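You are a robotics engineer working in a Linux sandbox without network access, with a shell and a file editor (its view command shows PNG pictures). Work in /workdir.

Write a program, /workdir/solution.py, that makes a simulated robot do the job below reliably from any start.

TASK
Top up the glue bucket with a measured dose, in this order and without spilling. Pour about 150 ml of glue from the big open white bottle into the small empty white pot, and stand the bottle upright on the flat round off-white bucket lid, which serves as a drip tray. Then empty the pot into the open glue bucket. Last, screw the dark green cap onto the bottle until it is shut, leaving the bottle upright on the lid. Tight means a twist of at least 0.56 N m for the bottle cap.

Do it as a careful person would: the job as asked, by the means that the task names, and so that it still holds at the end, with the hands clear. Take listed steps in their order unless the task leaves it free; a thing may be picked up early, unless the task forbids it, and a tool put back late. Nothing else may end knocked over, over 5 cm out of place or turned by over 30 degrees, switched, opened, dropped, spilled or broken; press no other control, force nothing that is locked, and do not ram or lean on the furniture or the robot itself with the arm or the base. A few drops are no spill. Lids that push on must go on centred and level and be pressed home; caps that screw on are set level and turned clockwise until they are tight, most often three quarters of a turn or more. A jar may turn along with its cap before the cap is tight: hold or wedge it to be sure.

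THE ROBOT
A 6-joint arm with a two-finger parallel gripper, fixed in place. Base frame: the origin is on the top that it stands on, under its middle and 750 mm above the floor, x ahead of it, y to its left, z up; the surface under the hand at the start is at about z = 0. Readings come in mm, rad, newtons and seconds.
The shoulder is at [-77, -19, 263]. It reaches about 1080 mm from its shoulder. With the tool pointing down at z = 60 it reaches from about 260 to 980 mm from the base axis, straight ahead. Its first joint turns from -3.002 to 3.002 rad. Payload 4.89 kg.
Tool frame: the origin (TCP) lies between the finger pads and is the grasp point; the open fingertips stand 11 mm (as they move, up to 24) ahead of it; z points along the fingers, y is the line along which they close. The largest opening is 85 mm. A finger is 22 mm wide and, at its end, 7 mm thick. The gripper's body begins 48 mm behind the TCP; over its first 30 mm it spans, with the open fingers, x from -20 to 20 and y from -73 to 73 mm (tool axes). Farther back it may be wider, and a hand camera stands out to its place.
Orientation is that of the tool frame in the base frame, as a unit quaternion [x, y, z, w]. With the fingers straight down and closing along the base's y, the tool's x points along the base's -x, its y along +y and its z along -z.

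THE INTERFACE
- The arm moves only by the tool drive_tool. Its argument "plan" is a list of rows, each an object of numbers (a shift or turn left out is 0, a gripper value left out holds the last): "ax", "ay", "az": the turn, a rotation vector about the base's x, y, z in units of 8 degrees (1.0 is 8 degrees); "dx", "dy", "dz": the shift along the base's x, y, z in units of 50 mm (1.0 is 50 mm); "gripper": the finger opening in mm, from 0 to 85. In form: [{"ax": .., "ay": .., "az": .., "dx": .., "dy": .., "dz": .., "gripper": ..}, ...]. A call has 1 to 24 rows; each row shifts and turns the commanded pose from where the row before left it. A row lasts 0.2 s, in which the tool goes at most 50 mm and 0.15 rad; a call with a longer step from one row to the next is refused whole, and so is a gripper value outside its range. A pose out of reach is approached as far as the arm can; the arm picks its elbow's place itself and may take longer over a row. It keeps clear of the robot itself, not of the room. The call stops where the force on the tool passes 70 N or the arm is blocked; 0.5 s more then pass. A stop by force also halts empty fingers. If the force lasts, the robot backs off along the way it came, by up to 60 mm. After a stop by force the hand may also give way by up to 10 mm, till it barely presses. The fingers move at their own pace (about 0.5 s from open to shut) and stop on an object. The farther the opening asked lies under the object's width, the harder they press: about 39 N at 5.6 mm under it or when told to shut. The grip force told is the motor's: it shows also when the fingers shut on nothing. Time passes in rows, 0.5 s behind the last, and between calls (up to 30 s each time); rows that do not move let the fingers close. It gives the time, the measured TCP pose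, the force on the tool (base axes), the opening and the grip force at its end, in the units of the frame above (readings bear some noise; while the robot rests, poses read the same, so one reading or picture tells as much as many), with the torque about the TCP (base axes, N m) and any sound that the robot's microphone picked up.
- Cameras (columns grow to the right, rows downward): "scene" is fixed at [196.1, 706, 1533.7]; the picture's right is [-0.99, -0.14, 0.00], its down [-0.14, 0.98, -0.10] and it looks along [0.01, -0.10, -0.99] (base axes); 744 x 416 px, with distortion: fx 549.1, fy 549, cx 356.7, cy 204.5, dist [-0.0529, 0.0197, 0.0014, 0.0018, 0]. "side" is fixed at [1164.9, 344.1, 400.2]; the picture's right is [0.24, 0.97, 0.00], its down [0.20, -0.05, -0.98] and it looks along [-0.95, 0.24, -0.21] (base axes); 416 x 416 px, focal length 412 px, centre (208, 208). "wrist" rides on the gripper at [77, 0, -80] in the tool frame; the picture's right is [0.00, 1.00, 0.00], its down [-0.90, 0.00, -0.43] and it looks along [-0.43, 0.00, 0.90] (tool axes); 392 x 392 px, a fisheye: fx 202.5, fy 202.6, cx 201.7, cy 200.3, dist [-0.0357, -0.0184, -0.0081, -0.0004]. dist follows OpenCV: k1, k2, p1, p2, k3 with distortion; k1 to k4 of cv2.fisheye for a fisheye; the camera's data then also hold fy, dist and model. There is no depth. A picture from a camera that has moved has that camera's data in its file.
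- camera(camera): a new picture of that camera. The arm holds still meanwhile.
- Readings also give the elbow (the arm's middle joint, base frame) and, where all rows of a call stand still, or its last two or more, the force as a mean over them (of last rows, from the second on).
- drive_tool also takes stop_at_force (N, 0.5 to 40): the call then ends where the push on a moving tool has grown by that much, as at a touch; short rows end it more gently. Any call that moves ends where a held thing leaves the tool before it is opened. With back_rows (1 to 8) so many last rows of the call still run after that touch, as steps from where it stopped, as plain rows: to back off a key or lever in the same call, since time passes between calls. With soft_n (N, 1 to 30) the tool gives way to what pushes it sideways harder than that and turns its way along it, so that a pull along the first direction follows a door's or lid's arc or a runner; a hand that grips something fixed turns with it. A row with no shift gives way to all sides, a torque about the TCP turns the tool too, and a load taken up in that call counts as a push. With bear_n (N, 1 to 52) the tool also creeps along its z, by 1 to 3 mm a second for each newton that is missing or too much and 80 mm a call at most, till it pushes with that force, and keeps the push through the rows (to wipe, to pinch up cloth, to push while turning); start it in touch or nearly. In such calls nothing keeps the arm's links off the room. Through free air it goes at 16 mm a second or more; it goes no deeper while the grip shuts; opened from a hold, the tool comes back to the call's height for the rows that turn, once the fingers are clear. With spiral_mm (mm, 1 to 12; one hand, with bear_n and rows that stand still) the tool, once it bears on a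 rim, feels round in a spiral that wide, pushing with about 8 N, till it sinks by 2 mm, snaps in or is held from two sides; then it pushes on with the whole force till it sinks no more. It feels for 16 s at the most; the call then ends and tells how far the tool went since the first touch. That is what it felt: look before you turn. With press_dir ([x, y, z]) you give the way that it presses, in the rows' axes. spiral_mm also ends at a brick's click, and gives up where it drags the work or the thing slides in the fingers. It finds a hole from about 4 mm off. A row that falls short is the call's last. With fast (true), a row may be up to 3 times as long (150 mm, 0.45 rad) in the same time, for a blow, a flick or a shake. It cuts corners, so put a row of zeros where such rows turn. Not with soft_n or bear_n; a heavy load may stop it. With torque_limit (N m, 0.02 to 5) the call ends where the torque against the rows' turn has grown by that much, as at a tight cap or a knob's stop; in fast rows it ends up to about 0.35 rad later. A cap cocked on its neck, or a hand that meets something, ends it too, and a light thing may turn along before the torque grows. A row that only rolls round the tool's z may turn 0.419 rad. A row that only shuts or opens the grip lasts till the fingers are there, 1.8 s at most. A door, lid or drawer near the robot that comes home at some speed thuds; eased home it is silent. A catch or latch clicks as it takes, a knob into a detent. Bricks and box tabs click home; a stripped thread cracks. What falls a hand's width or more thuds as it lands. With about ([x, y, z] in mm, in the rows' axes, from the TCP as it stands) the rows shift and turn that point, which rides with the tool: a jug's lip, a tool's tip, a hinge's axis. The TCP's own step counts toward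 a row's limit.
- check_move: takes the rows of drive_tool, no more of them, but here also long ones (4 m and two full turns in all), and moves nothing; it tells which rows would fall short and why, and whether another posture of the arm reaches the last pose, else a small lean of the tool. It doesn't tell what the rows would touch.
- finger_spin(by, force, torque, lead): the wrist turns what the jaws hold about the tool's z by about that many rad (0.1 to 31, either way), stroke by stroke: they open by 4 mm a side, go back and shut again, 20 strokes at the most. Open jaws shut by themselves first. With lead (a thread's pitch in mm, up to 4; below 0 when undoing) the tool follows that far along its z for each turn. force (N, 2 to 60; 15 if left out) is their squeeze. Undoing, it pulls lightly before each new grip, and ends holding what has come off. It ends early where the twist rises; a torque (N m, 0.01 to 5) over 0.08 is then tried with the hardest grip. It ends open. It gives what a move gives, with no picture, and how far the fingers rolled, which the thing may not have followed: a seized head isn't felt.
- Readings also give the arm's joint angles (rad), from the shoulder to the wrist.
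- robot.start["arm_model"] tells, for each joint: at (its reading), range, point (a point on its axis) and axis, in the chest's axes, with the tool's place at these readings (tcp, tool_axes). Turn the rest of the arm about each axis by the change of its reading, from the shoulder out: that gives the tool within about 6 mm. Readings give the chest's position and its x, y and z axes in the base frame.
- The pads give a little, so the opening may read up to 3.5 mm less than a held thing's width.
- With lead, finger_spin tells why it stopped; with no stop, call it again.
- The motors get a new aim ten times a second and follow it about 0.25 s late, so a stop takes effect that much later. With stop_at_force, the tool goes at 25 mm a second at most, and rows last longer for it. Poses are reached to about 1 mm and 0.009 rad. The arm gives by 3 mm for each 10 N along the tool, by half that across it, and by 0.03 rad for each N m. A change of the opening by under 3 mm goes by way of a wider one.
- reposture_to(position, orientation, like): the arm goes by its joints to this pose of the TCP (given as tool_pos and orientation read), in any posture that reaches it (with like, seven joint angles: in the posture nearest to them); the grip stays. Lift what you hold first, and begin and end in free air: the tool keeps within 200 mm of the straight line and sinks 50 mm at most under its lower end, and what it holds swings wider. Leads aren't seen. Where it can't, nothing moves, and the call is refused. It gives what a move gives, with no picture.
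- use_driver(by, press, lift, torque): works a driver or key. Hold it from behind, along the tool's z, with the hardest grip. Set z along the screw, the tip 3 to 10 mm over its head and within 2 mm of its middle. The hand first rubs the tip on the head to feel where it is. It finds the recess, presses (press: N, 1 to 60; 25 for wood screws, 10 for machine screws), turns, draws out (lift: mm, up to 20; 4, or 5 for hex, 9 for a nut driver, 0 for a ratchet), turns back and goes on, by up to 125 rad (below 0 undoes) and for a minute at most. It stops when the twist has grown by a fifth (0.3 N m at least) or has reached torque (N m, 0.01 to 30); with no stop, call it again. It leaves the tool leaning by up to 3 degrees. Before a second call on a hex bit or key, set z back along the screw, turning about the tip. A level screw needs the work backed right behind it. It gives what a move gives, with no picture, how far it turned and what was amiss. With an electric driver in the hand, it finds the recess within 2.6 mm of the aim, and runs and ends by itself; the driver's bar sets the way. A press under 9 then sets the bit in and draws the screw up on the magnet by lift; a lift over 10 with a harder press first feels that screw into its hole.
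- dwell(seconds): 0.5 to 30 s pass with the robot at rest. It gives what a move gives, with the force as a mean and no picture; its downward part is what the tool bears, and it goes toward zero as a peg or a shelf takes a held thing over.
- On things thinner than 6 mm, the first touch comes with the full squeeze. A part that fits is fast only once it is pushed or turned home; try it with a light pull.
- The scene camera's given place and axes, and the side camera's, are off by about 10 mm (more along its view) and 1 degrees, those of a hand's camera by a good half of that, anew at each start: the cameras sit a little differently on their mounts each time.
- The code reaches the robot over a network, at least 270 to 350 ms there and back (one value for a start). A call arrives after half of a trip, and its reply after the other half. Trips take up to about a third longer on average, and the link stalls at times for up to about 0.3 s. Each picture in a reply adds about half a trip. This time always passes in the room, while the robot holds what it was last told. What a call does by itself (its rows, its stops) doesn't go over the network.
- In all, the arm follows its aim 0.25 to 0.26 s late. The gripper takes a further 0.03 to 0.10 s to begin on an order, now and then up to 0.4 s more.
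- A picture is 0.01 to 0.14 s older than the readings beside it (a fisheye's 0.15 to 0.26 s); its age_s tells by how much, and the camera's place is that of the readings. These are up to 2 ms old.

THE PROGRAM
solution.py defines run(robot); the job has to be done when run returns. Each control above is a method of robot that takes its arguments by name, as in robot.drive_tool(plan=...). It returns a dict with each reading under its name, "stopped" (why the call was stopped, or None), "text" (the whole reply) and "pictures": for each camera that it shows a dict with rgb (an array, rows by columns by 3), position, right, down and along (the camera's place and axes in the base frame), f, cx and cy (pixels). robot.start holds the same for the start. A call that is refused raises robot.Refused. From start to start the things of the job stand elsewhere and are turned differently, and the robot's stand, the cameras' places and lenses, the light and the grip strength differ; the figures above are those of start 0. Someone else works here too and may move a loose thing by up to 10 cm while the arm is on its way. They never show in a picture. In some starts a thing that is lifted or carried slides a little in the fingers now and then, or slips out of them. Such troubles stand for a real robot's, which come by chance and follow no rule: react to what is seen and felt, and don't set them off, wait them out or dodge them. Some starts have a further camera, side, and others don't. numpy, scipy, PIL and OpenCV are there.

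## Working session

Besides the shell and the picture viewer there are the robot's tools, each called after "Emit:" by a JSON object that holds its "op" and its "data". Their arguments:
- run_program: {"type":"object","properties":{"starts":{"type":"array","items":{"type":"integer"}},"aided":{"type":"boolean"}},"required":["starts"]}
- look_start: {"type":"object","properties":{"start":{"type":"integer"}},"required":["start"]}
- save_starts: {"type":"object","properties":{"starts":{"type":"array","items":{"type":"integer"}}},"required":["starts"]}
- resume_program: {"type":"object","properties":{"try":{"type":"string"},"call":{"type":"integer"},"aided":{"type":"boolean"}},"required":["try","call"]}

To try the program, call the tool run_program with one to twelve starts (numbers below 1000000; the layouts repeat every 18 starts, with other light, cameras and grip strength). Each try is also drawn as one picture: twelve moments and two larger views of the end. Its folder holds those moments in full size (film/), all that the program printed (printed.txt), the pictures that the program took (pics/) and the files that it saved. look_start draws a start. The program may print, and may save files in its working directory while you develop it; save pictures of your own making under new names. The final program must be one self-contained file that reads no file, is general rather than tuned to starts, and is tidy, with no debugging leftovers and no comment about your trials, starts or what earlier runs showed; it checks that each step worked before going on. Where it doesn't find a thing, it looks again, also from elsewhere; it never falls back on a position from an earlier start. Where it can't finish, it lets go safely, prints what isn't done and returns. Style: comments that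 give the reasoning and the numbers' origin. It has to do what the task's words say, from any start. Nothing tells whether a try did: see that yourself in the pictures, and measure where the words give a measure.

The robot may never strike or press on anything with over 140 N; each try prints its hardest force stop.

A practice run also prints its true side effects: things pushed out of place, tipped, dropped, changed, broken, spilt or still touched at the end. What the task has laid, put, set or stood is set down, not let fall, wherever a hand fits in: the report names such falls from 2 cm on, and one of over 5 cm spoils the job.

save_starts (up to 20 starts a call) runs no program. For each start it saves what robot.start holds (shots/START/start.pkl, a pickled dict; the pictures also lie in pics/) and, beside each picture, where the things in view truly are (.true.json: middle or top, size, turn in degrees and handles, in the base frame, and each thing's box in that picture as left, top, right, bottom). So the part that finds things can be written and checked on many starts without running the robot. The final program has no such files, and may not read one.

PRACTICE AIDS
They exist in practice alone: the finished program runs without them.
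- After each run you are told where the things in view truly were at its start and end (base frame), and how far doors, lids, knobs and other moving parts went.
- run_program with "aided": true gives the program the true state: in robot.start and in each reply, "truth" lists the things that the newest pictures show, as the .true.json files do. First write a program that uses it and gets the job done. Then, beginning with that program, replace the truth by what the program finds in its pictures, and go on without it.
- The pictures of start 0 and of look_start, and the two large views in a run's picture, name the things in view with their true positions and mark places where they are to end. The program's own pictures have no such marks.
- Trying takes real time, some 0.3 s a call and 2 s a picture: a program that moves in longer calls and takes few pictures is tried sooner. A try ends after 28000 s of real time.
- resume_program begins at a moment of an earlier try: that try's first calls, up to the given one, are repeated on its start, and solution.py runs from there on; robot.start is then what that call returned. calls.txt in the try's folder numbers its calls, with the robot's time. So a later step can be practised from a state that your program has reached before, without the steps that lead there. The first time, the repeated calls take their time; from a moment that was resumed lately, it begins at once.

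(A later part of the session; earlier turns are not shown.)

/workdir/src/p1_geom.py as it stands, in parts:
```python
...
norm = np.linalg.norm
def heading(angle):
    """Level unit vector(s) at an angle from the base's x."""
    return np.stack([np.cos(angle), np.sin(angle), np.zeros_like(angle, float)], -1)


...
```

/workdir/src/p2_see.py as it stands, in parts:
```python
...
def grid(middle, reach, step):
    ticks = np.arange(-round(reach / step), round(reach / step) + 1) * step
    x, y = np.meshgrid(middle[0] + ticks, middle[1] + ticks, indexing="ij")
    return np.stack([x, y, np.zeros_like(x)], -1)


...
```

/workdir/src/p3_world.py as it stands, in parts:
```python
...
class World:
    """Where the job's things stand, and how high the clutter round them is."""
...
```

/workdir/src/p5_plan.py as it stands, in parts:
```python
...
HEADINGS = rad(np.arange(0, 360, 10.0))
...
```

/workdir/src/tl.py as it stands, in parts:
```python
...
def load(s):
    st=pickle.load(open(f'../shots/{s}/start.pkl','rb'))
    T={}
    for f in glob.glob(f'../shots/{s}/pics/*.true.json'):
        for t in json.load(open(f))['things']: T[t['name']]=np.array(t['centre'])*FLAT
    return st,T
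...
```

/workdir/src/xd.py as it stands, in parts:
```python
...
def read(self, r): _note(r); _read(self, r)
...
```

```bash
cd /workdir/src; cat p6_hand.py
```

```text
# ---------------------------------------------------- looking and handling

class Worker:
    """Finding, taking, carrying and setting down."""

    def __init__(self, robot):
        self.arm = Arm(robot)
        self.world = World()
        self.first_scene = (robot.start["pictures"]["scene"], self.arm.q)
        self.held = None  # the Grip in use
        self.trail = []  # the poses through which the held thing has come
        self.vain_searches = 0

    def look(self, camera="wrist"):
        return self.world.view(self.arm.picture(camera))

    def travel(self, pose, opening=85):
        self.travel_to(solve([pose])[0], opening)

    def travel_to(self, q, opening=85):
        path = None if np.isnan(q).any() else plan_travel(self.world, self.arm.q, q)
        if path is None:
            raise Trouble("no free way for the hand")
        self.arm.aim = self.arm.pose
        self.arm.follow(poses_of(path), opening)

    def glide(self, pose):
        """A short move, with or without a thing, that may roll the hand far."""
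        q = solve([self.arm.aim, pose])
        path = None if np.isnan(q).any() else joint_path(q)
        if path is None or self.world.room(path, self.arm.width, CAP) < 0:
            raise Trouble("no room to turn the hand")
        (self.carry if self.held else self.arm.follow)(poses_of(path))

    def survey(self):
        """Find the five things, calibrate the cameras and map the clutter."""
        scene = self.world.view(self.first_scene[0])
        hint = search([scene], LID, SHOULDER * FLAT, 1100, 3.5)[0]
        # From 540 mm up, four quarter turns of the hand show all within 500 mm.
        for swing in (0, 0.5, -0.5, 1.1, -1.1):
            toward = np.clip(wrap(bearing(hint - SHOULDER) + swing), -1.4, 2.9)
            spot = SHOULDER * FLAT + 600 * heading(toward)
            q = solve([Pose(spot + 540 * UP, leaning(toward))])[0]
            shots = []
            for q[5] in np.array([-3, -1, 1, 3]) * np.pi / 4 * (1 if self.arm.q[5] < 0 else -1):
                self.travel_to(q)
                shots.append((self.look(), self.arm.q))
            sightings = self.find_all([view for view, _ in shots], scene, spot)
            if sightings:
                break
        else:
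            raise Trouble("the things of the job are not all to be seen")
        shots += [(scene, self.first_scene[1]), (self.look("scene"), self.arm.q)]
        # Two more views from over the bucket show the room round it.
        for pose in self.over(BUCKET, 290):
            self.travel(pose)
            shots.append((self.look(), self.arm.q))
            sightings += self.sightings([shots[-1][0]], THINGS)
        self.world.calibrate(sightings)
        for view, q in shots:
            self.world.carve(self.world.view(view.picture), q)
        self.world.settle()

    def find_all(self, views, scene, spot):
        """Each thing found improves the calibration, which sharpens the search
        for the next. Gives the sightings, or None if a thing is missing."""
        world = self.world
        world.places.clear()
        sightings = []
        for thing in THINGS:
            if sightings:
                world.places[thing], _ = search(views, thing, spot, 560, 3.5, world.rivals(thing))
            else:  # the views don't agree well enough yet to be laid over each other
                world.places[thing] = np.median([search([v], thing, spot, 450, 4)[0] for v in views], 0)
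            seen = self.sightings(views + [scene], [thing])
            if len(seen) < 2:
                print("Looking for the %s from elsewhere." % thing.name)
                world.places.clear()
                return None
            sightings += seen
            world.calibrate(sightings)
            for view in views:
                view.correct(world.mounts[1])
        return sightings

    def sightings(self, views, things):
        found = []
        for view, thing in product(views, things):
            place, score = search([view], thing, self.world.places[thing], 25 if view.fisheye else 50, 2.5)
            fit = best_fit(view, thing, place)
            if score > 0.35 and fit.share > 0.6:
                found.append((view, thing, view.local(fit.place + thing.rings[0][0] * UP)))
        return found

    def over(self, thing, height):
        """Two poses over a thing, with the camera on opposite sides of it."""
        out = (self.world.places[thing] - SHOULDER) * FLAT
        z = self.world.places[thing][2] + thing.height + height
        # Any nearer, the elbow meets the post; any farther, it is stretched.
        radius = np.clip(norm(out), 430, np.interp(z, [90, 240, 330, 400, 550], [905, 880, 850, 815, 700]))
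        place = SHOULDER * FLAT + radius * out / norm(out) + z * UP
        towards = bearing(out) + np.array([1, -1]) * np.pi / 2
        poses = [Pose(place - 35 * heading(toward), leaning(toward)) for toward in towards]
        return sorted(poses, key=lambda pose: abs(solve([pose])[0, 5] - self.arm.q[5]))

    def spot(self, thing, view, reach=130, share=0.45):
        """Where a view shows at least a share of a thing's outline near its last place, or None."""
        place, score = search([view], thing, self.world.places[thing], reach, 2.5, self.world.rivals(thing))
        fit = best_fit(view, thing, place)
        # Dark gaps and the bottle's mouth look half like the cap, but are fainter or of another size.
        alike = score > (0.55 if thing is CAP else 0.3) and abs(fit.radius / thing.rings[0][1] - 1) < 0.13
        return fit.place if alike and fit.share > share else None

    def seek(self, thing):
        """Find a thing that isn't to be seen from where the hand is. Two views must
        agree: a look-alike at another height shows at a different place in each."""
        print("Looking for the %s from elsewhere." % thing.name)
        hints = []
        for height, reach in ((200, 150), (290, 300), (400, 450)):
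            for pose in self.over(thing, height):
                try:
                    self.travel(pose)
                except Trouble:
                    continue
                hints.append(self.spot(thing, self.look("scene"), reach, 0.6))
                place = self.spot(thing, self.look(), reach, 0.6)
                if place is not None and any(hint is not None and level_gap(hint, place) < 15 for hint in hints):
                    return place
                hints.append(place)
        self.vain_searches += 1
        raise Trouble("the %s isn't to be seen standing anywhere near" % thing.name)

    def locate(self, thing):
        """Look where a thing stands now."""
        place = self.spot(thing, self.look())
        self.world.put(thing, self.seek(thing) if place is None else place)
        return self.world.places[thing]

    def measure(self, thing):
        """Place a thing that the hand is over to a millimetre: what is left of
        the camera's error cancels between views from opposite sides."""
        places = []
        for pose in self.over(thing, 55):
            self.glide(pose)
            places.append(self.spot(thing, self.look(), share=0.5))
            if places[-1] is None:
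                raise Trouble("the %s isn't to be seen under the hand" % thing.name)
        self.world.places[thing] = np.mean(places, 0)
        return self.world.places[thing]

    def review(self, things):
        """Check on things from where the hand is. One that is hidden counts as
        unmoved; one that has been moved calls for a new plan."""
        views = [self.look(), self.look("scene")]
        moved = []
        for thing in things:
            places = [place for view in views if (place := self.spot(thing, view, share=0.65)) is not None]
            if places and level_gap(np.array(places), self.world.places[thing]).min() > 9:
                self.world.put(thing, places[0])
                moved.append(thing.name)
        return moved

    def expect(self, things):
        moved = self.review(things)
        if moved:
            raise Trouble("the %s has been moved" % " and the ".join(moved))

    def take(self, options):
        """Grasp a thing for the cheapest of the options (grip, goal stance).
        Gives that goal and the poses that lead to it."""
        world, thing = self.world, options[0][0].thing
        foot = world.places[thing]
        plans = [(*plan_route(world, grip, (foot, None), goal), grip, goal) for grip, goal in options]
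        for _, feet, towards, grip, goal in sorted(plans, key=lambda plan: plan[0]):
            if feet is not None and grip.room(world, along_route(world, grip, (foot, towards[0]), feet, towards)) > 2:
                self.approach(grip, towards[0])
                self.grasp(grip, towards[0])
                return goal, along_route(world, grip, self.stance(), feet, towards)
        raise Trouble("no way to take and carry the %s" % thing.name)

    def approach(self, grip, toward):
        """Bring the open fingers near a thing, looking twice on the way."""
        world, thing = self.world, grip.thing
        foot = world.places[thing]
        stand_off = grip.pose(foot, toward).backed(STAND_OFF)
        self.travel(stand_off, grip.opening)
        self.expect([other for other, _ in world.others(thing)])
        for _ in range(2):
            place = self.spot(thing, self.look())
            if place is None or level_gap(place, foot) > 15:
                self.arm.go(stand_off)
                world.put(thing, self.seek(thing) if place is None else place)
                raise Trouble("the %s isn't where it was" % thing.name)
            world.put(thing, place)
            self.arm.settle(grip.pose(place, toward).backed(55))

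    def grasp(self, grip, toward):
        arm, name = self.arm, grip.thing.name
        pose = grip.pose(self.world.places[grip.thing], toward)
        self.held, self.trail = grip, []
        if arm.touch(pose, 6, 15):
            if grip.thing is not CAP or norm(arm.pose.p - pose.p) > 9:
                raise Trouble("the fingers met something on their way to the %s" % name)
            pose = arm.pose.backed(3)  # a fingertip is on something flat beside the cap
        arm.settle(pose)
        arm.grip(0)
        if not self.holding():
            raise Trouble("the fingers have not got the %s" % name)
        self.trail = [pose]

    def holding(self):
        return self.held is not None and abs(self.arm.width - self.held.width) < 4

    def stance(self):
        return self.held.stance(self.arm.aim)

    def carry(self, poses):
        self.trail += poses
        self.move_held(poses)

    def move_held(self, poses):
        """Move along the trail, either way. It then ends where the thing has come to."""
        try:
            self.arm.follow(poses)
        finally:
            gaps = [norm(pose.p - self.arm.aim.p) + 100 * norm(pose.R - self.arm.aim.R) for pose in self.trail]
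            del self.trail[np.argmin(gaps) + 1:]
        if not self.holding():
            raise Trouble("the %s has slipped" % self.held.thing.name)

    def back_out(self, far_enough=None):
        """Take the held thing back along its trail, to the first pose that is far
        enough or else the whole way."""
        poses = [self.arm.aim]
        for pose in self.trail[::-1]:
            poses += line(poses[-1], pose, 31, 0.1)
            if far_enough and far_enough(pose):
                break
        self.move_held(poses[1:])

    def can_stand(self, pose):
        """Whether the held thing is low over even ground."""
        foot = self.held.stance(pose)[0]
        return foot[2] < LID.height + LIFT + self.held.sag + 2 and self.world.even(self.held.thing, foot)

    def carry_up(self, poses, watched):
        """Before the held thing rises high, feel for the ground under it to tell a
        slide in the fingers, and look at the things that it is bound for."""
        low = max([k + 1 for k, pose in enumerate(poses) if self.can_stand(pose)], default=0)
        if low:
            self.carry(poses[:low])
            foot, toward = self.stance()
            gap = 7 + self.held.sag  # scraps on the bench are up to 6 mm thick
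            if self.arm.touch(self.held.pose(self.world.under(foot) + gap * UP, toward), 4, 3):
                raise Trouble("the %s has slid down in the fingers" % self.held.thing.name)
            self.arm.go(poses[low - 1])
        self.expect(watched)
        self.carry(poses[low:])

    def set_down(self):
        """Lower the held thing till it stands, and let go of it."""
        arm = self.arm
        foot, _ = self.stance()
        if not arm.touch(arm.aim.shifted(-(foot[2] + 8) * UP), 4, 3):
            raise Trouble("the %s met no ground" % self.held.thing.name)
        arm.go(arm.aim.shifted(-1.5 * UP))  # the rest of its weight, at 0.3 mm for each N
        self.release()

    def release(self):
        arm, grip = self.arm, self.held
        self.world.put(grip.thing, self.stance()[0])
        self.held = None
        if arm.width < 2:  # what has slipped out may stand right beside the fingers
            arm.retreat(arm.aim.shifted(40 * UP))
        arm.grip(grip.opening)
        arm.retreat(arm.aim.backed(STAND_OFF))
        self.locate(grip.thing)

    def let_go(self):
        """After trouble: set down what is held, if need be where it was taken
        from, and draw the hand back."""
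        for far_enough in (self.can_stand, self.can_stand, None, None):
            try:
                if self.held and self.trail and self.arm.width > self.held.width / 2:
                    self.back_out(far_enough)
                    self.set_down()
                elif self.held:
                    self.release()
            except Trouble as trouble:
                print("Trouble in letting go: %s." % trouble)

    def insist(self, what, step):
        """Try a step till it works. Tells whether it did. A thing that three
        searches don't find has fallen over or off the bench."""
        for _ in range(12):
            try:
                step()
                return True
            except Trouble as trouble:
                print("Trouble while trying to %s: %s." % (what, trouble))
                self.let_go()
                if self.vain_searches >= 3:
                    break
        return False
```

```bash
cd /workdir/src; cat p7_job.py; cat dbg.py xd.py xg.py; cat ed.py tr.py t26.py t27.py t29.py t30.py
```

```text
# --------------------------------------------------------------------- job

DOSE = 150.0  # ml
ENOUGH = 139.0  # a tip is sure only to 7 ml, so a smaller one would bring the dose no nearer
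NEWTONS_PER_ML = 0.01354  # sodium silicate glue, by the label: 1.38 g/ml
# A brisk tip, held for 1.8 s, lets out 0.52 of the glue that stands over the
# mouth's lower edge. That is 43 ml for each degree beyond the brink.
BRINK = 84.9  # degrees, for the bottle as it is filled
ML_PER_DEGREE = 43.0
SHARE_PER_TIP = 0.52
EMPTY_POT = 0.3  # N

CAP_SHUT = 13.0  # mm that the cap sinks over the mouth: 10 till its thread takes, then 3 in 260 degrees
SCREWING = 20.0  # N; about half of what makes the cap slide in the fingers
TIGHT = 0.56  # N m
# There is no second hand to hold the bottle, so it is wedged against the lid:
# its foot bears 0.0085 N m for each N on it. Its own 9 N and a push just under
# the robot's stop at 70 N make that 0.64 N m.
WEDGE = 66.0
TIP_OPENING, TIP_REACH = 24.0, 23.5  # the fingertips then stand near the cap's edge, so far ahead of the TCP


class Job(Worker):
    """The steps of the job. Each can be begun again after trouble."""

    def __init__(self, robot):
        super().__init__(robot)
        self.full_weight = None
        self.poured = 0.0
        self.brink = BRINK
        self.peak = None  # of a tip that isn't weighed yet
        self.emptied = False
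        self.cap_tried = False
        self.cap_shut = False
        self.cap_tight = False

    def weigh(self, seconds=30):
        """The force reading's grain of 0.5 N averages out to 0.03 N, or 2 ml, in 30 s."""
        self.arm.rest(seconds)
        return -self.arm.force[2]

    def pour_heading(self):
        """The heading from the bucket to the pot, if the pot stands right for the pour."""
        reach = self.world.places[POT] - self.world.places[BUCKET]
        if abs(norm(reach) - POUR_REACH) < 14 and pour_room(self.world, bearing(reach)) > MARGIN - 3:
            return bearing(reach)
        return None

    def fetch_pot(self):
        if self.pour_heading() is None:
            spot = plan_pour(self.world)
            self.carry(self.take([(grip, (spot, None)) for grip in WALL_GRIPS])[1])
            self.set_down()

    def fill_pot(self):
        if self.poured > ENOUGH:
            return
        self.fetch_pot()
        toward, bucket = self.pour_heading(), self.world.places[BUCKET]
        if toward is None:
            raise Trouble("the pot doesn't stand where the stream will fall")
        (foot, _), poses = self.take([(NECK_GRIP, (bottle_over(bucket, toward), toward))])
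        self.carry_up(poses, [BUCKET, POT])
        hanging = NECK_GRIP.pose(foot, toward)
        if self.arm.touch(hanging, 6, 15):
            raise Trouble("the bottle met the bucket")
        self.arm.settle(hanging)
        self.dose(bucket, toward, hanging)

    def dose(self, bucket, toward, hanging):
        """Pour in short tips, and weigh the hanging bottle between them."""
        for _ in range(8):
            self.reckon()
            if self.poured > ENOUGH:
                print("Poured %.0f ml." % self.poured)
                return
            self.check_aim(bucket + POUR_REACH * heading(toward))
            wanted = min(0.9 * (DOSE - self.poured), 100)  # rather short: none can be taken back
            peak = self.brink + (self.poured + wanted / SHARE_PER_TIP) / ML_PER_DEGREE
            self.tip_bottle(bucket, toward, min(peak, STEEPEST))
            self.arm.go(hanging, 7)
            self.arm.rest(1)
        raise Trouble("only %.0f ml have come out" % self.poured)

    def reckon(self):
        """Weigh what has been poured, and learn the brink from the last tip."""
        weight = self.weigh()
        if not self.holding():
            raise Trouble("the bottle has slipped")
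        self.full_weight = self.full_weight or weight
        before, self.poured = self.poured, (self.full_weight - weight) / NEWTONS_PER_ML
        if self.peak and self.poured - before > 10:
            self.brink = self.peak - (before + (self.poured - before) / SHARE_PER_TIP) / ML_PER_DEGREE
        elif self.peak:
            self.brink += 0.7
        self.peak = None

    def check_aim(self, target):
        """No tip without the pot in sight under the stream."""
        place = self.spot(POT, self.look())
        if place is None:
            place = self.spot(POT, self.look("scene"), share=0.6)
        if place is not None:
            self.world.put(POT, place)
        if place is None or level_gap(place, target) > 20:
            raise Trouble("the pot isn't where the stream will fall")

    def tip_bottle(self, bucket, toward, peak):
        """Up to the peak, hold and back out of the flow in one call, so that the
        network's delays don't change the dose."""
        poses = bottle_tipped(bucket, toward, np.linspace(0, peak, 25))
        self.carry(line(self.arm.aim, poses[0], 7))
        on_rim = self.trail[-1]
        self.carry(poses[1:13])
        self.carry(poses[13:] + poses[-1:] * 9 + poses[-2:-5:-1])
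        self.peak = peak
        self.back_out(lambda pose: pose is on_rim)

    def on_lid(self):
        return level_gap(self.world.places[BOTTLE], self.world.places[LID]) < 40

    def place_on_lid(self):
        """The lid's middle, or a little nearer if the hand can't reach over that."""
        out = self.world.places[LID] - SHOULDER * FLAT
        return self.world.places[LID] - np.clip(norm(out) - 855, 0, 28) * out / norm(out) + LID.height * UP

    def stand_bottle(self):
        if not self.held:
            if self.on_lid():
                return
            self.carry(self.take([(NECK_GRIP, (self.place_on_lid(), None))])[1])
        for _ in range(3):
            self.review([LID])
            if level_gap(self.stance()[0], self.place_on_lid()) < 5:
                break
            _, feet, towards = plan_route(self.world, NECK_GRIP, self.stance(), (self.place_on_lid(), None))
            if feet is None:
                raise Trouble("no way to the lid with this grip")
            self.carry(along_route(self.world, NECK_GRIP, self.stance(), feet, towards))
        self.set_down()
        self.review([LID])
        if not self.on_lid():
            raise Trouble("the bottle doesn't stand in the lid's middle")

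    def empty_pot(self):
        if self.emptied:
            return
        bucket = self.world.places[BUCKET]
        options = plan_emptying(self.world)
        if not options:
            raise Trouble("no room to tip the pot over the bucket")
        (foot, toward), poses = self.take(options)
        grip = self.held
        self.carry_up(poses, [BUCKET])
        self.arm.settle(grip.pose(foot, toward))
        self.carry(pot_tipped(grip, bucket, toward, np.linspace(0, POT_TILT, 25)[1:]))
        for _ in range(8):
            if self.weigh(5) < EMPTY_POT + 0.15:
                break
        else:
            raise Trouble("the pot doesn't run empty")
        self.arm.rest(5)  # the last drops
        self.emptied = True
        self.back_out()
        self.set_down()

    def close_bottle(self):
        if self.world.places[CAP][2] < BOTTLE.height / 2:
            self.stand_bottle()
            if self.cap_tried:
                self.right_cap()
            self.cap_tried = True
            self.put_cap_on()
        if not self.cap_shut:
            self.screw_cap()
        if not self.cap_tight:
            self.tighten_cap()
        self.review([LID])
        if level_gap(self.world.places[BOTTLE], self.world.places[LID]) > LID.radius - BOTTLE.radius:
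            raise Trouble("the shut bottle doesn't stand wholly on the lid")

    def right_cap(self):
        """A cap that has fallen may lie in a tight place, or either way up."""
        world = self.world
        self.locate(CAP)
        for _ in range(6):
            room, toward = max((CAP_GRIP.room_to_take(world, world.places[CAP], t), t) for t in HEADINGS)
            if room > MARGIN and self.cap_lies_top_up(toward):
                return
            spot, toward = plan_turning(world)
            if level_gap(spot, world.places[CAP]) > 0:
                self.carry(self.take([(grip, (spot, None)) for grip in CAP_GRIPS])[1])
                self.set_down()
            else:
                print("Turning the cap over.")
                self.approach(CAP_GRIP, toward)
                self.turn_cap(world.places[CAP], toward)
        raise Trouble("the cap doesn't come to lie top up")

    def cap_lies_top_up(self, toward):
        """The cap's hollow is felt more surely than it is seen."""
        arm = self.arm
        self.approach(CAP_GRIP, toward)
        foot, above = self.world.places[CAP], arm.aim
        arm.grip(0)
        top_up = arm.touch(CAP_GRIP.pose(foot + CAP.height / 2 * UP, toward), 3, 3)
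        arm.go(above)
        arm.grip(CAP_GRIP.opening)
        return top_up

    def turn_cap(self, foot, toward):
        """Two quarter turns. Between them the cap stands on its edge, and the
        barely opened fingers keep it from rolling away."""
        arm = self.arm
        flat, on_edge, clear = (foot + z * UP for z in (CAP.height / 2, CAP.radius, 30))
        try:
            arm.go(cap_turning(flat, toward, -1)[0].backed(40))
            for side, start, end in ((-1, flat, on_edge), (1, on_edge, flat)):
                arm.settle(cap_turning(start, toward, side)[0])
                arm.grip(0)
                arm.follow(cap_turning(clear, toward, side))
                arm.touch(cap_turning(end, toward, side)[-1].shifted(-3 * UP), 3, 2)
                arm.grip(52)
                if side < 0:
                    arm.follow(cap_turning(on_edge, toward, 1)[::-1])
        finally:
            arm.grip(CAP_GRIP.opening)
            arm.retreat(arm.aim.backed(50))
            arm.go(CAP_GRIP.pose(foot, toward).backed(STAND_OFF))
        self.locate(CAP)

    def put_cap_on(self):
        """The mouth is measured first, so that the cap's way is short."""
        self.travel(self.over(BOTTLE, 55)[0], CAP_GRIP.opening)
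        self.measure(BOTTLE)
        self.carry(self.take([(CAP_GRIP, CAP_GRIP.stance(hover)) for hover in self.over(BOTTLE, 55)])[1])
        place = self.spot(BOTTLE, self.look(), share=0.6)
        sure = place is not None and level_gap(place, self.world.places[BOTTLE]) < 4
        for _ in range(3):
            if not sure:
                self.measure(BOTTLE)
            if not self.on_lid():
                raise Trouble("the bottle has been moved off the lid")
            if self.hook_cap(self.world.places[BOTTLE] + BOTTLE.height * UP):
                return
            sure = False
        raise Trouble("the cap doesn't go over the neck")

    def hook_cap(self, mouth):
        """The cap has only a millimetre of play, and the light bottle follows a cap
        that is rubbed over its rim. So one edge of the cap is dipped beside the
        neck and draws it to the middle; the cap is level again before it sinks to
        the thread. That forgives 4 mm. Tells whether it is left sitting there."""
        arm = self.arm
        toward = self.stance()[1]
        low_side, level = -heading(toward), CAP_GRIP.pose(mouth, toward)
        tilt = np.cross(UP, low_side) * rad(20)
        tilted = level.turned(tilt, mouth).shifted(7.5 * low_side)
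        seated = False
        try:
            self.carry(line(arm.aim, tilted.shifted(24 * UP), 20))
            arm.settle(tilted.shifted(16 * UP))
            if arm.touch(tilted.shifted(-10 * UP), 2.5, 2):
                felt = (arm.pose.p - tilted.p) * UP  # takes in a slide of the cap in the fingers
                hooked = tilted.shifted(felt + UP - 10 * low_side)
                arm.follow(line(arm.aim, hooked, 2.5)
                           + [hooked.turned(-tilt * k / 8, mouth + 16 * low_side - 6 * UP) for k in range(1, 9)])
                arm.go(Pose(level.p * FLAT + arm.aim.p * UP, level.R), 2)
                # The neck takes in 10 mm, of which the tilted cap had gone 0 to 4.
                seated = arm.touch(level.shifted(felt - 16 * UP), 3, 2) and (level.p + felt - arm.pose.p)[2] > 3
        finally:
            if seated or not self.holding():  # a cap that has slipped out here is looked for on the neck first
                self.world.places[CAP], self.held = mouth - CAP_SHUT * UP, None
                arm.grip(CAP_GRIP.opening)
            arm.retreat(Pose(arm.aim.p * FLAT + (level.p[2] + 30) * UP, arm.aim.R), 10)
        return self.held is None

    def cap_on_bottle(self):
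        """The foot of the cap on the bottle, measured anew."""
        world = self.world
        if level_gap(self.arm.pose.p, world.places[CAP]) > 60:
            self.travel(self.over(CAP, 55)[0], CAP_GRIP.opening)
        try:
            world.put(BOTTLE, self.measure(CAP))
        except Trouble:
            if self.spot(BOTTLE, self.look(), share=0.6) is not None:  # its mouth is bare
                world.put(CAP, world.places[CAP])
                self.cap_shut = False
            raise
        return world.places[CAP]

    def upright_at(self, foot):
        """The hand's pose for a cap at `foot`, at the hand's present heading."""
        return CAP_GRIP.pose(foot, CAP_GRIP.stance(self.arm.aim)[1])

    def screw_cap(self):
        """Turn the cap till the bottle turns along. With the push on it, that
        takes 0.25 N m, while the thread drags with 0.07."""
        arm = self.arm
        foot = self.cap_on_bottle()
        for _ in range(3):
            above = self.upright_at(foot + 30 * UP)
            arm.go(above)
            arm.follow([above.rolled(back) for back in np.linspace(0, -2.75 - arm.q[5], 16)[1:]])  # the wrist turns 3 rad either way
            try:
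                arm.settle(self.upright_at(foot + 2 * UP))
                arm.grip(0)
                for roll in [0] * 2 + [0.69] * 8:
                    if abs(arm.width - CAP_GRIP.width) > 4:
                        raise Trouble("the fingers have not got the cap")
                    arm.push(SCREWING, roll)
                    if arm.torque[2] > 0.16:
                        self.cap_shut = True
                        return
            finally:
                arm.retreat(arm.pose, 4)  # takes off the push
                arm.grip(CAP_GRIP.opening)
                arm.retreat(self.upright_at(foot + 30 * UP))
        raise Trouble("the cap doesn't shut")

    def tighten_cap(self):
        """The cap would slide through the fingers under the wedging push, so the
        fingertips push and turn on its top."""
        arm = self.arm
        pose = Pose(self.cap_on_bottle() + (CAP.height + TIP_REACH) * UP, arm.aim.R)
        arm.grip(TIP_OPENING)
        try:
            arm.settle(pose.shifted(12 * UP))
            if not arm.touch(pose.shifted(-6 * UP), 3, 2):
                raise Trouble("the fingertips met no cap")
            if arm.pose.p[2] > pose.p[2] + 2.5:
                self.cap_shut = False
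                raise Trouble("the cap stands too high")
            for force in (18, 36, 54):  # by steps, so that side forces don't rock the bottle
                arm.push(force)
            twists = [self.twist_cap() for _ in range(4)]
            while len(twists) < 6 and np.mean(sorted(twists)[-3:]) < TIGHT + 0.02:
                twists.append(self.twist_cap())
        finally:
            arm.retreat(Pose(pose.p + 8 * UP, arm.pose.R), 5)
            arm.grip(CAP_GRIP.opening)
            arm.retreat(Pose(pose.p + 30 * UP, arm.aim.R))
        twist = np.mean(sorted(twists)[-3:])  # a single reading has a grain of 0.025 N m
        if twist < TIGHT:
            raise Trouble("the cap took only %.2f N m" % twist)
        self.cap_tight = True
        print("Tightened the cap with %.2f N m." % twist)

    def twist_cap(self):
        """Turn by 5 degrees under the full push. Gives the twist that is left a
        quarter of a second later, which is a tenth under its peak."""
        arm = self.arm
        for _ in range(8):
            arm.push(WEDGE)
            if arm.width > TIP_OPENING + 6.5:  # the push alone spreads them by 4 mm
                raise Trouble("a fingertip is sliding off the cap")
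            if arm.force[2] > WEDGE - 3:
                break
        arm.follow(line(arm.aim, arm.aim.rolled(0.09), angle=0.031))
        return arm.torque[2]


def run(robot):
    job = Job(robot)
    steps = [("find the things", job.survey),
             ("pour 150 ml into the pot", job.fill_pot),
             ("stand the bottle on the lid", job.stand_bottle),
             ("empty the pot into the bucket", job.empty_pot),
             ("screw the cap on tight", job.close_bottle)]
    for number, (what, step) in enumerate(steps):
        if not job.insist(what, step):
            print("Not done: %s." % "; ".join(what for what, _ in steps[number:]))
            return
    job.arm.attempt(line(job.arm.aim, job.arm.aim.backed(60)), 85)
    print("Done.")
np.set_printoptions(precision=2, suppress=True, linewidth=200)
def log(*a): print('#', *a, flush=True)
# debugging overlay
import sys as _sys
_T = {'t': 0.0, 'truth': {}}
_NM = {'glue bucket': 'bucket', 'bucket lid': 'lid', 'glue pot': 'pot', 'glue refill bottle': 'bottle'}
def _caller():
    f = _sys._getframe(2); out = []
    while f and len(out) < 3:
        if f.f_code.co_name not in ('follow', 'attempt', '<listcomp>', 'run', '<module>', 'w'): out.append(f.f_code.co_name)
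        if f.f_code.co_name == 'run': break
        f = f.f_back
    return '<'.join(out)
def _note(r):
    _T['t'] = r.get('time', _T['t'])
    if r.get('truth') and r.get('pictures'):
        _T['truth'] = {_NM.get(x['name'], 'cap' if x['name'].endswith('cap') else x['name'][:10]): x for x in r['truth']}
def _tr(n):
    x = _T['truth'].get(n)
    return '' if x is None else 'T%s y%s t%s' % (x['centre'], x.get('yaw'), x.get('tilt'))
_read = Arm.read
def read(self, r): _note(r); _read(self, r)
Arm.read = read
def picture(self, camera):
    r = self.robot.camera(camera=camera); _note(r); return r['pictures'][camera]
Arm.picture = picture
_att = Arm.attempt
def attempt(self, poses, opening=None, **o):
    s = _att(self, poses, opening, **o)
    log('%.0f' % _T['t'], _caller(), len(poses), o or '', 'p', self.pose.p.round(1), 'F', self.force.round(1), 'T', self.torque, 'w', self.width, 'q6 %.2f' % self.q[5], ('STOP ' + s[:90]) if s else '')
    return s
Arm.attempt = attempt
_rest = Arm.rest
def rest(self, t):
    _rest(self, t); log('%.0f' % _T['t'], 'rest', t, self.force, self.torque, self.width)
Arm.rest = rest
_fit = best_fit
def best_fit(view, thing, place):
    _T['fit'] = _fit(view, thing, place); return _T['fit']
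_spot = Worker.spot
def spot(self, thing, view, *a, **k):
    p = _spot(self, thing, view, *a, **k); f = _T['fit']
    if f.share > 0.3: log('     spot', thing.name, 'fish' if view.fisheye else 'scene', f.place.round(1), 'd', (f.place - self.world.places[thing])[:2].round(1), 'sh %.2f r %.1f' % (f.share, f.radius), 'ok' if p is not None else 'no', _tr(thing.name))
    return p
Worker.spot = spot
_tip = Job.tip_bottle
def tip_bottle(self, bucket, toward, peak):
    log('TIP peak %.2f brink %.2f poured %.1f' % (peak, self.brink, self.poured)); _tip(self, bucket, toward, peak)
Job.tip_bottle = tip_bottle
_lg = Worker.let_go
def let_go(self):
    self.look(); log('   truth', {n: _tr(n) for n in _T['truth'] if n in ('pot', 'bottle', 'cap', 'lid', 'bucket')}); self.look('scene'); log('   truth', {n: _tr(n) for n in _T['truth'] if n in ('pot', 'bottle', 'cap', 'lid', 'bucket')}); _lg(self)
Worker.let_go = let_go
import time as _time
_T0 = _time.time()
_note0 = _note
def _note(r):
    _note0(r)
    if _T['t'] > 1200 or _time.time() - _T0 > 2700: print('WATCHDOG', _T['t'], _time.time() - _T0); raise SystemExit
_init = Job.__init__
def __init__(self, robot):
    _init(self, robot); x = robot.start['pictures']['wrist']['position'][0]; self.inject = min(abs(x - k) for k in KNOWN) > 0.3; log('inject', self.inject, x)
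Job.__init__ = __init__
_tip2 = Job.tip_bottle
def tip_bottle(self, *a):
    _tip2(self, *a)
    if self.inject:
        self.inject = False; self.arm.grip(50); self.arm.grip(0); raise Trouble('INJECTED')
Job.tip_bottle = tip_bottle
KNOWN = [81.8, -13.8, 386.9, 65.0]
def sub(f,a,b):
    s=open(f).read(); assert s.count(a)==1,(f,a,s.count(a))
    open(f,'w').write(s.replace(a,b))
def between(f,a,b,new):
    s=open(f).read(); assert s.count(a)==1,(f,a,s.count(a)); i=s.index(a); j=s.index(b,i) if b else len(s)
    open(f,'w').write(s[:i]+new+s[j:])
# rebuild the surveyed world of a run from its saved pictures
exec(open('tl.py').read()+open('p3_world.py').read()+open('p4_arm.py').read()+open('p5_plan.py').read()+open('p6_hand.py').read())
np.set_printoptions(linewidth=220,suppress=True,precision=1)
def q_of(pic):
    C=np.column_stack([pic[k] for k in ('right','down','along')])
    M=np.array([[0,1,0],[-.9,0,-.43],[-.43,0,.9]]).T; u,_,vt=np.linalg.svd(M); M=u@vt
    R=C@M.T; p=np.array(pic['position'])-R@(77,0,-80)
    return solve([Pose(p,R)])[0]
def replay(run):
    fs=sorted(glob.glob(f'../runs/{run}/pics/*.png'))
    first={k:loadpic(f'../runs/{run}/pics/000_{k}.png') for k in ('scene','wrist')}
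    rest=[f for f in fs if not f.split('/')[-1].startswith('000')]
    class A:
        q=q_of(first['wrist'])
        def picture(s,cam):
            f=rest.pop(0); assert cam in f,(cam,f); p=loadpic(f)
            for k in ('position','right','down','along'): p[k]=np.array(p[k])
            if cam=='wrist': s.q=q_of(p)
            return p
    w=Worker.__new__(Worker); w.arm=A(); w.world=World()
    for k in ('position','right','down','along'): first['scene'][k]=np.array(first['scene'][k])
    w.first_scene=(first['scene'],w.arm.q); w.travel=w.travel_to=lambda *a,**k:None
    w.survey(); return w
def hmap(world,f):
    h=world.heights; im=cv2.applyColorMap(np.uint8(np.clip(h/375*255,0,255)),cv2.COLORMAP_JET); im[h==0]=(255,255,255); im[(h>0)&(h<=10)]=(200,200,200)
    for t,p in world.places.items():
        c=world.cell_of(p); cv2.circle(im,(int(c[1]),int(c[0])),int(t.radius/CELL),(0,0,0),1)
    im=cv2.resize(im[::-1].transpose(1,0,2).copy(),None,fx=4,fy=4,interpolation=cv2.INTER_NEAREST); cv2.imwrite(f,im); return im
exec(open('tr.py').read())
import sys,pickle,os,time
def world(r):
    pl,h,bench=pickle.load(open(f'../worlds/{r}.pkl','rb')); w=World(); w.set_heights(h); w.bench=bench
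    for t in THINGS: w.places[t]=pl[t.name]
    return w
def show(w,g,start,goal):
    c,f,t=plan_route(w,g,start,goal)
    if f is None: return 'NONE %s'%g.thing.name
    P=along_route(w,g,(start[0],t[0]),f,t); z=[g.stance(p)[0][2] for p in P]
    return '%s c%d take %d(%d) goal %d rows %d zmax %d high %d room %d'%(g.thing.name,c,np.degrees(t[0]),g.room_to_take(w,start[0],t[0]),np.degrees(t[-1]),len(P),max(z),sum(np.array(z)>40),g.room(w,P))
if __name__=='__main__':
  for r in sys.argv[1:] or sorted(f[:-4] for f in os.listdir('../worlds')):
    t0=time.time(); w=world(r); b=w.places[BUCKET]
    try: S=plan_pour(w)
    except Trouble as e: print(r,e); continue
    u=bearing(S-b); print(r,'u %.0f room'%np.degrees(u),[round(pour_room(w,u+rad(d))) for d in (-3,-1.5,0,1.5,3)],'lidgap %.0f'%(level_gap(S,w.places[LID])-156))
    print('   ',[show(w,g,(w.places[POT],None),(S,None)) for g in WALL_GRIPS]); w.places[POT]=S
    print('   ',show(w,NECK_GRIP,(w.places[BOTTLE],None),(bottle_over(b,u),u)),'|',show(w,NECK_GRIP,(bottle_over(b,u),u),(w.places[LID]+9*UP,None)))
    w.put(BOTTLE,w.places[LID]); E=plan_emptying(w); g,goal=E[0]
    print('   ',show(w,g,(S,None),goal),round(g.room(w,pot_tipped(g,b,goal[1],np.linspace(0,110,20)))),'|',show(w,CAP_GRIP,(w.places[CAP],None),(w.places[BOTTLE]+238*UP,None)),'%.1fs'%(time.time()-t0))
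exec(open('tr.py').read())
import copy,pickle,time
def tilted(v,rv,pivot):
    u=copy.copy(v); u.place,u.axes=Pose(v.place,v.axes).turned(-rv,pivot); return u
def lean_of(b,m):
    o=(m-b)*FLAT; return np.cross(UP,o/norm(o))*np.arcsin(np.clip((norm(o)-37)/78,0,0.42))
TRUE={'050_start112':(281,306,134),'050_start14':(283,258,132),'050_start1':(719,-18,130),'050_start3':(259,306,131),'047_start111':None}
for r in TRUE:
    w=replay(r).world; b=w.places[BUCKET]
    fs=sorted(glob.glob(f'../runs/{r}/pics/*wrist.png'))
    fs=fs[-14:] if r[1]=='5' else fs[15:24]
    V=[]
    for f in fs:
        p=loadpic(f)
        for k in ('position','right','down','along'): p[k]=np.array(p[k])
        V.append(w.view(p))
    pickle.dump(([v.picture for v in V],w.mounts,{t.name:p for t,p in w.places.items()},w.heights,w.bench),open(f'../worlds/lean_{r}.pk','wb'))
    top=[v for v in V if 500<v.place[2]<560][:2]
    t0=time.time(); res=[]
    for psi in rad(np.arange(0,360,20)):
        m=b+62*heading(psi)+249*UP; rv=lean_of(b,m)
        f,s=search([tilted(v,rv,m) for v in top],BOTTLE,m-238*UP,20,2)
        res.append((s,np.degrees(psi),m+turn(rv)@(f+238*UP-m)))
    res.sort(key=lambda x:-x[0]); print(r,b,len(top),[(round(float(s),2),round(p),m.round()) for s,p,m in res[:4]],'%.1fs'%(time.time()-t0))
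    m=res[0][2]
    for it in range(3):
        rv=lean_of(b,m); A=np.zeros((3,3)); B=np.zeros(3); out=[]
        for v in V:
            u=tilted(v,rv,m); f,s=search([u],BOTTLE,m-238*UP,10,1.5); fit=best_fit(u,BOTTLE,f)
            out.append('%d:%.2f/%.2f/%.1f'%(v.place[2],s,fit.share,fit.radius))
            if fit.share>.6 and s>.3:
                d=m+turn(rv)@(fit.place+238*UP-m)-v.place; d/=norm(d); P=np.eye(3)-np.outer(d,d); A+=P; B+=P@v.place
        m=np.linalg.solve(A,B)
    print('   mouth',m,'rho %.0f tilt %.0f'%(level_gap(m,b),np.degrees(norm(rv))),'centre',m-119*turn(rv)@UP,TRUE[r]); print('   ',' '.join(out))
exec(open('tr.py').read())
import sys,pickle
for r in sys.argv[1:]:
    try: w=replay(r).world
    except Exception as e: print(r,'ERR'); continue
    f=np.ma.masked_invalid(w.foam); f=np.where(f.count(0)>1,np.ma.median(f,0).filled(0),0)
    pickle.dump((f,{t.name:p for t,p in w.places.items()},w.heights),open(f'../worlds/foam_{r}.pk','wb'))
exec(open('tr.py').read())
import pickle
ims=[];w=World()
for g in sorted(glob.glob('../worlds/foam_*')):
    f,pl,h=pickle.load(open(g,'rb'))
    lab=ndimage.label((h==30)&(f>.25))[0]; k=np.bincount(lab.ravel())[1:].argmax()+1; c=np.array(ndimage.center_of_mass(lab==k)).astype(int)
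    v=f[lab==k]; print(g[15:-3],(lab==k).sum(),np.percentile(v,[10,50,75,90]).round(2).tolist())
    im=cv2.applyColorMap(np.uint8(np.clip(f*255,0,255)),cv2.COLORMAP_JET)[c[0]-12:c[0]+12,c[1]-12:c[1]+12]
    ims.append(cv2.resize(im,None,fx=7,fy=7,interpolation=cv2.INTER_NEAREST))
ims+=[ims[0]*0]*(-len(ims)%8)
cv2.imwrite('/tmp/m.png',np.vstack([np.hstack(ims[k:k+8]) for k in range(0,len(ims),8)]))
```

```bash
cd /workdir/src; cp -r /workdir/src /workdir/src_bak6; ls ../worlds; sed -i 's/im=cv2.applyColorMap(np.uint8(np.clip(f\*255,0,255)),cv2.COLORMAP_JET)\[c\[0\]-12:c\[0\]+12,c\[1\]-12:c\[1\]+12\]/im=cv2.applyColorMap(np.uint8(np.clip(np.pad(f,12)*255,0,255)),cv2.COLORMAP_JET)[c[0]:c[0]+24,c[1]:c[1]+24]/' t30.py; python t30.py
```

```text
028_start12.pkl
028_start13.pkl
028_start16.pkl
029_start16.pkl
046_start14.pkl
046_start15.pkl
046_start17.pkl
047_start108.pkl
047_start109.pkl
047_start110.pkl
047_start111.pkl
047_start112.pkl
047_start113.pkl
047_start114.pkl
047_start115.pkl
047_start116.pkl
047_start117.pkl
047_start118.pkl
047_start119.pkl
050_start115.pkl
050_start14.pkl
050_start7.pkl
foam_028_start12.pk
foam_028_start13.pk
foam_029_start16.pk
foam_046_start14.pk
foam_046_start15.pk
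foam_046_start17.pk
foam_046_start2.pk
foam_047_start108.pk
foam_047_start109.pk
foam_047_start110.pk
foam_047_start111.pk
foam_047_start112.pk
foam_047_start113.pk
foam_047_start114.pk
foam_047_start115.pk
foam_047_start116.pk
foam_047_start117.pk
foam_047_start118.pk
foam_047_start119.pk
foam_050_start1.pk
foam_050_start14.pk
foam_050_start3.pk
foam_050_start7.pk
lean_047_start111.pk
lean_050_start1.pk
lean_050_start112.pk
lean_050_start14.pk
lean_050_start3.pk
028_start12 76 [0.39, 0.5, 0.52, 0.67]
028_start13 63 [0.41, 0.54, 0.55, 0.57]
029_start16 64 [0.39, 0.6, 0.62, 0.65]
046_start14 67 [0.36, 0.53, 0.54, 0.57]
046_start15 60 [0.4, 0.49, 0.56, 0.57]
046_start17 60 [0.4, 0.47, 0.53, 0.53]
046_start2 64 [0.34, 0.42, 0.45, 0.46]
047_start108 72 [0.3, 0.4, 0.59, 0.62]
047_start109 60 [0.44, 0.47, 0.53, 0.58]
047_start110 63 [0.34, 0.46, 0.48, 0.5]
047_start111 64 [0.35, 0.45, 0.49, 0.52]
047_start112 67 [0.39, 0.59, 0.6, 0.61]
047_start113 71 [0.29, 0.5, 0.57, 0.6]
047_start114 68 [0.33, 0.49, 0.49, 0.5]
047_start115 62 [0.39, 0.55, 0.57, 0.59]
047_start116 61 [0.47, 0.55, 0.6, 0.62]
047_start117 119 [0.3, 0.39, 0.51, 0.59]
047_start118 70 [0.34, 0.61, 0.63, 0.64]
047_start119 74 [0.31, 0.49, 0.53, 0.57]
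050_start1 62 [0.48, 0.66, 0.67, 0.72]
050_start14 64 [0.38, 0.5, 0.54, 0.58]
050_start3 76 [0.31, 0.65, 0.69, 0.73]
050_start7 76 [0.28, 0.36, 0.43, 0.46]
```

View /tmp/m.png

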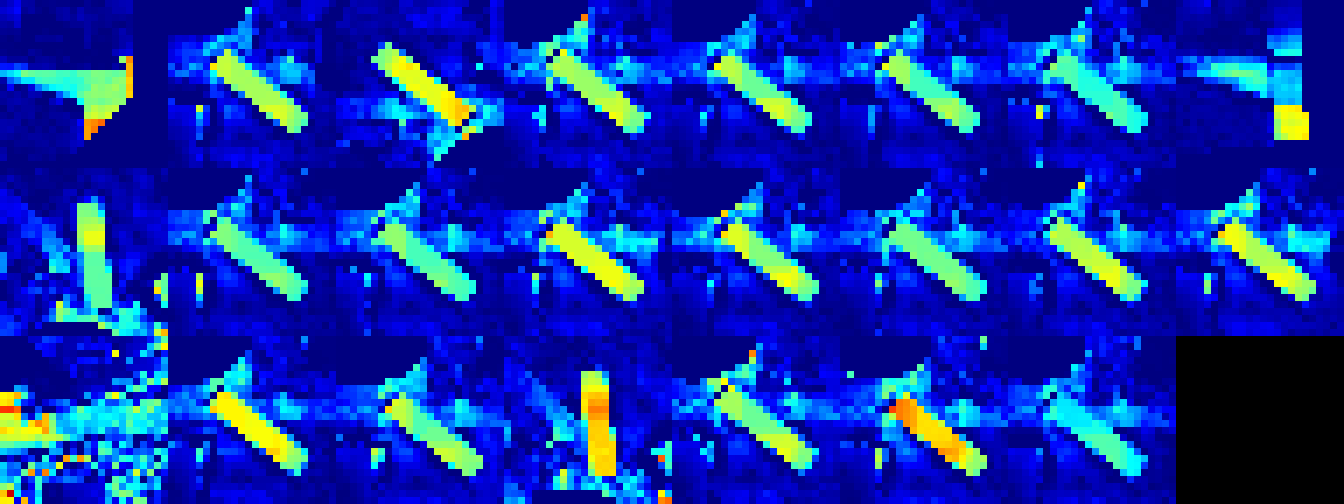

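```bash
cd /workdir/src; cat > t31.py <<'E'
exec(open('tr.py').read())
import pickle
ims=[];w=World()
for g in sorted(glob.glob('../worlds/foam_*')):
    f,pl,h=pickle.load(open(g,'rb'))
    off=grid((0,0),5,1)
    bars=[(abs(off@across)<0.9)&(norm(off,axis=-1)<5.3) for across in heading(HEADINGS[:18])]
    new=np.any([ndimage.binary_opening(f>.25,b) for b in bars],0)
    lab,n=ndimage.label(new); print(g[15:-3],[(int((lab==k).sum()),w.cells[tuple(np.array(ndimage.center_of_mass(lab==k)).astype(int))][:2].tolist()) for k in range(1,n+1)])
    k=min(range(1,n+1),key=lambda k:abs((lab==k).sum()-60)); c=np.array(ndimage.center_of_mass(lab==k)).astype(int)
    im=np.uint8(np.dstack([np.pad(f>.25,12)*255,np.pad(new,12)*255,np.pad(new,12)*255]))[c[0]:c[0]+24,c[1]:c[1]+24]
    ims.append(cv2.resize(im,None,fx=7,fy=7,interpolation=cv2.INTER_NEAREST))
ims+=[ims[0]*0]*(-len(ims)%8)
cv2.imwrite('/tmp/m.png',np.vstack([np.hstack(ims[k:k+8]) for k in range(0,len(ims),8)]))
E
python t31.py
```

```text
028_start12 [(91, [-30.0, -60.0]), (48, [-15.0, -240.0]), (64, [165.0, -45.0]), (80, [330.0, 0.0]), (86, [570.0, -105.0]), (68, [525.0, 420.0]), (82, [1065.0, 1050.0])]
028_start13 [(87, [210.0, 15.0]), (14, [405.0, -75.0]), (61, [480.0, 420.0]), (67, [540.0, -120.0])]
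029_start16 [(13, [255.0, 645.0]), (66, [315.0, 375.0]), (11, [225.0, 825.0]), (13, [390.0, 750.0])]
046_start14 [(23, [-420.0, -330.0]), (203, [300.0, -45.0]), (64, [480.0, 360.0]), (74, [570.0, -180.0]), (95, [720.0, -195.0]), (16, [990.0, 960.0])]
046_start15 [(42, [165.0, -45.0]), (43, [255.0, 60.0]), (60, [480.0, 420.0]), (19, [495.0, -285.0]), (11, [975.0, 960.0])]
046_start17 [(19, [0.0, -30.0]), (27, [165.0, 15.0]), (59, [480.0, 420.0]), (52, [495.0, -300.0]), (19, [675.0, 150.0]), (18, [660.0, -45.0])]
046_start2 [(33, [-30.0, -45.0]), (210, [345.0, 0.0]), (66, [480.0, 420.0]), (41, [540.0, -90.0]), (11, [720.0, -90.0]), (36, [990.0, -60.0])]
047_start108 [(38, [-690.0, -30.0]), (16, [-705.0, 750.0]), (12, [-240.0, 60.0]), (56, [0.0, -60.0]), (329, [465.0, -45.0]), (69, [525.0, 420.0]), (21, [675.0, 135.0]), (68, [795.0, 15.0]), (33, [1050.0, 1020.0])]
047_start109 [(62, [480.0, 30.0]), (46, [615.0, 495.0]), (236, [765.0, 270.0]), (95, [1050.0, 630.0])]
047_start110 [(11, [-840.0, 15.0]), (40, [195.0, 30.0]), (60, [480.0, 420.0]), (39, [540.0, -105.0]), (52, [735.0, 30.0])]
047_start111 [(47, [-465.0, 930.0]), (11, [165.0, 15.0]), (65, [270.0, 45.0]), (166, [510.0, -75.0]), (66, [480.0, 420.0]), (65, [765.0, 15.0]), (11, [975.0, 960.0])]
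047_start112 [(50, [-780.0, -45.0]), (30, [-780.0, 540.0]), (100, [195.0, 0.0]), (67, [480.0, 420.0]), (81, [555.0, -105.0]), (25, [990.0, 975.0])]
047_start113 [(86, [-465.0, -615.0]), (64, [-495.0, -285.0]), (22, [165.0, 15.0]), (64, [480.0, 420.0]), (32, [600.0, 135.0]), (188, [780.0, -390.0])]
047_start114 [(11, [15.0, -45.0]), (34, [165.0, 0.0]), (66, [480.0, 420.0]), (70, [645.0, -45.0]), (11, [675.0, 135.0]), (44, [990.0, 1035.0])]
047_start115 [(12, [-450.0, 825.0]), (11, [15.0, -30.0]), (12, [30.0, 120.0]), (101, [195.0, -15.0]), (61, [480.0, 360.0]), (52, [540.0, -165.0]), (62, [1005.0, 990.0])]
047_start116 [(50, [210.0, 30.0]), (60, [480.0, 420.0]), (12, [975.0, 15.0]), (11, [975.0, 960.0]), (12, [1035.0, -105.0])]
047_start117 [(106, [-855.0, -120.0]), (12, [165.0, 0.0]), (11, [210.0, 75.0]), (59, [285.0, 45.0]), (67, [480.0, 420.0]), (132, [555.0, -225.0]), (102, [1065.0, -180.0]), (12, [975.0, 945.0]), (31, [1140.0, 135.0]), (19, [1185.0, 315.0])]
047_start118 [(34, [-30.0, -45.0]), (11, [180.0, 30.0]), (12, [330.0, 60.0]), (68, [525.0, 420.0]), (51, [555.0, -30.0]), (23, [600.0, 135.0]), (26, [1035.0, 480.0]), (76, [1065.0, 1050.0])]
047_start119 [(89, [-765.0, -60.0]), (61, [-765.0, 690.0]), (41, [-15.0, -45.0]), (100, [210.0, 45.0]), (66, [480.0, 420.0]), (154, [510.0, -120.0]), (85, [720.0, 0.0]), (21, [990.0, 975.0])]
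050_start1 [(28, [-45.0, 150.0]), (63, [480.0, 30.0]), (300, [720.0, 300.0]), (27, [645.0, 630.0]), (76, [780.0, 810.0]), (29, [975.0, 675.0])]
050_start14 [(19, [-420.0, -330.0]), (77, [330.0, -45.0]), (33, [405.0, -210.0]), (62, [480.0, 360.0]), (29, [555.0, -195.0]), (57, [735.0, -240.0]), (11, [675.0, -30.0]), (32, [975.0, 945.0])]
050_start3 [(76, [210.0, 45.0]), (74, [405.0, 45.0]), (65, [480.0, 420.0]), (119, [600.0, -150.0])]
050_start7 [(57, [0.0, -60.0]), (11, [45.0, 120.0]), (32, [150.0, 0.0]), (61, [480.0, 360.0]), (21, [990.0, 930.0])]
```

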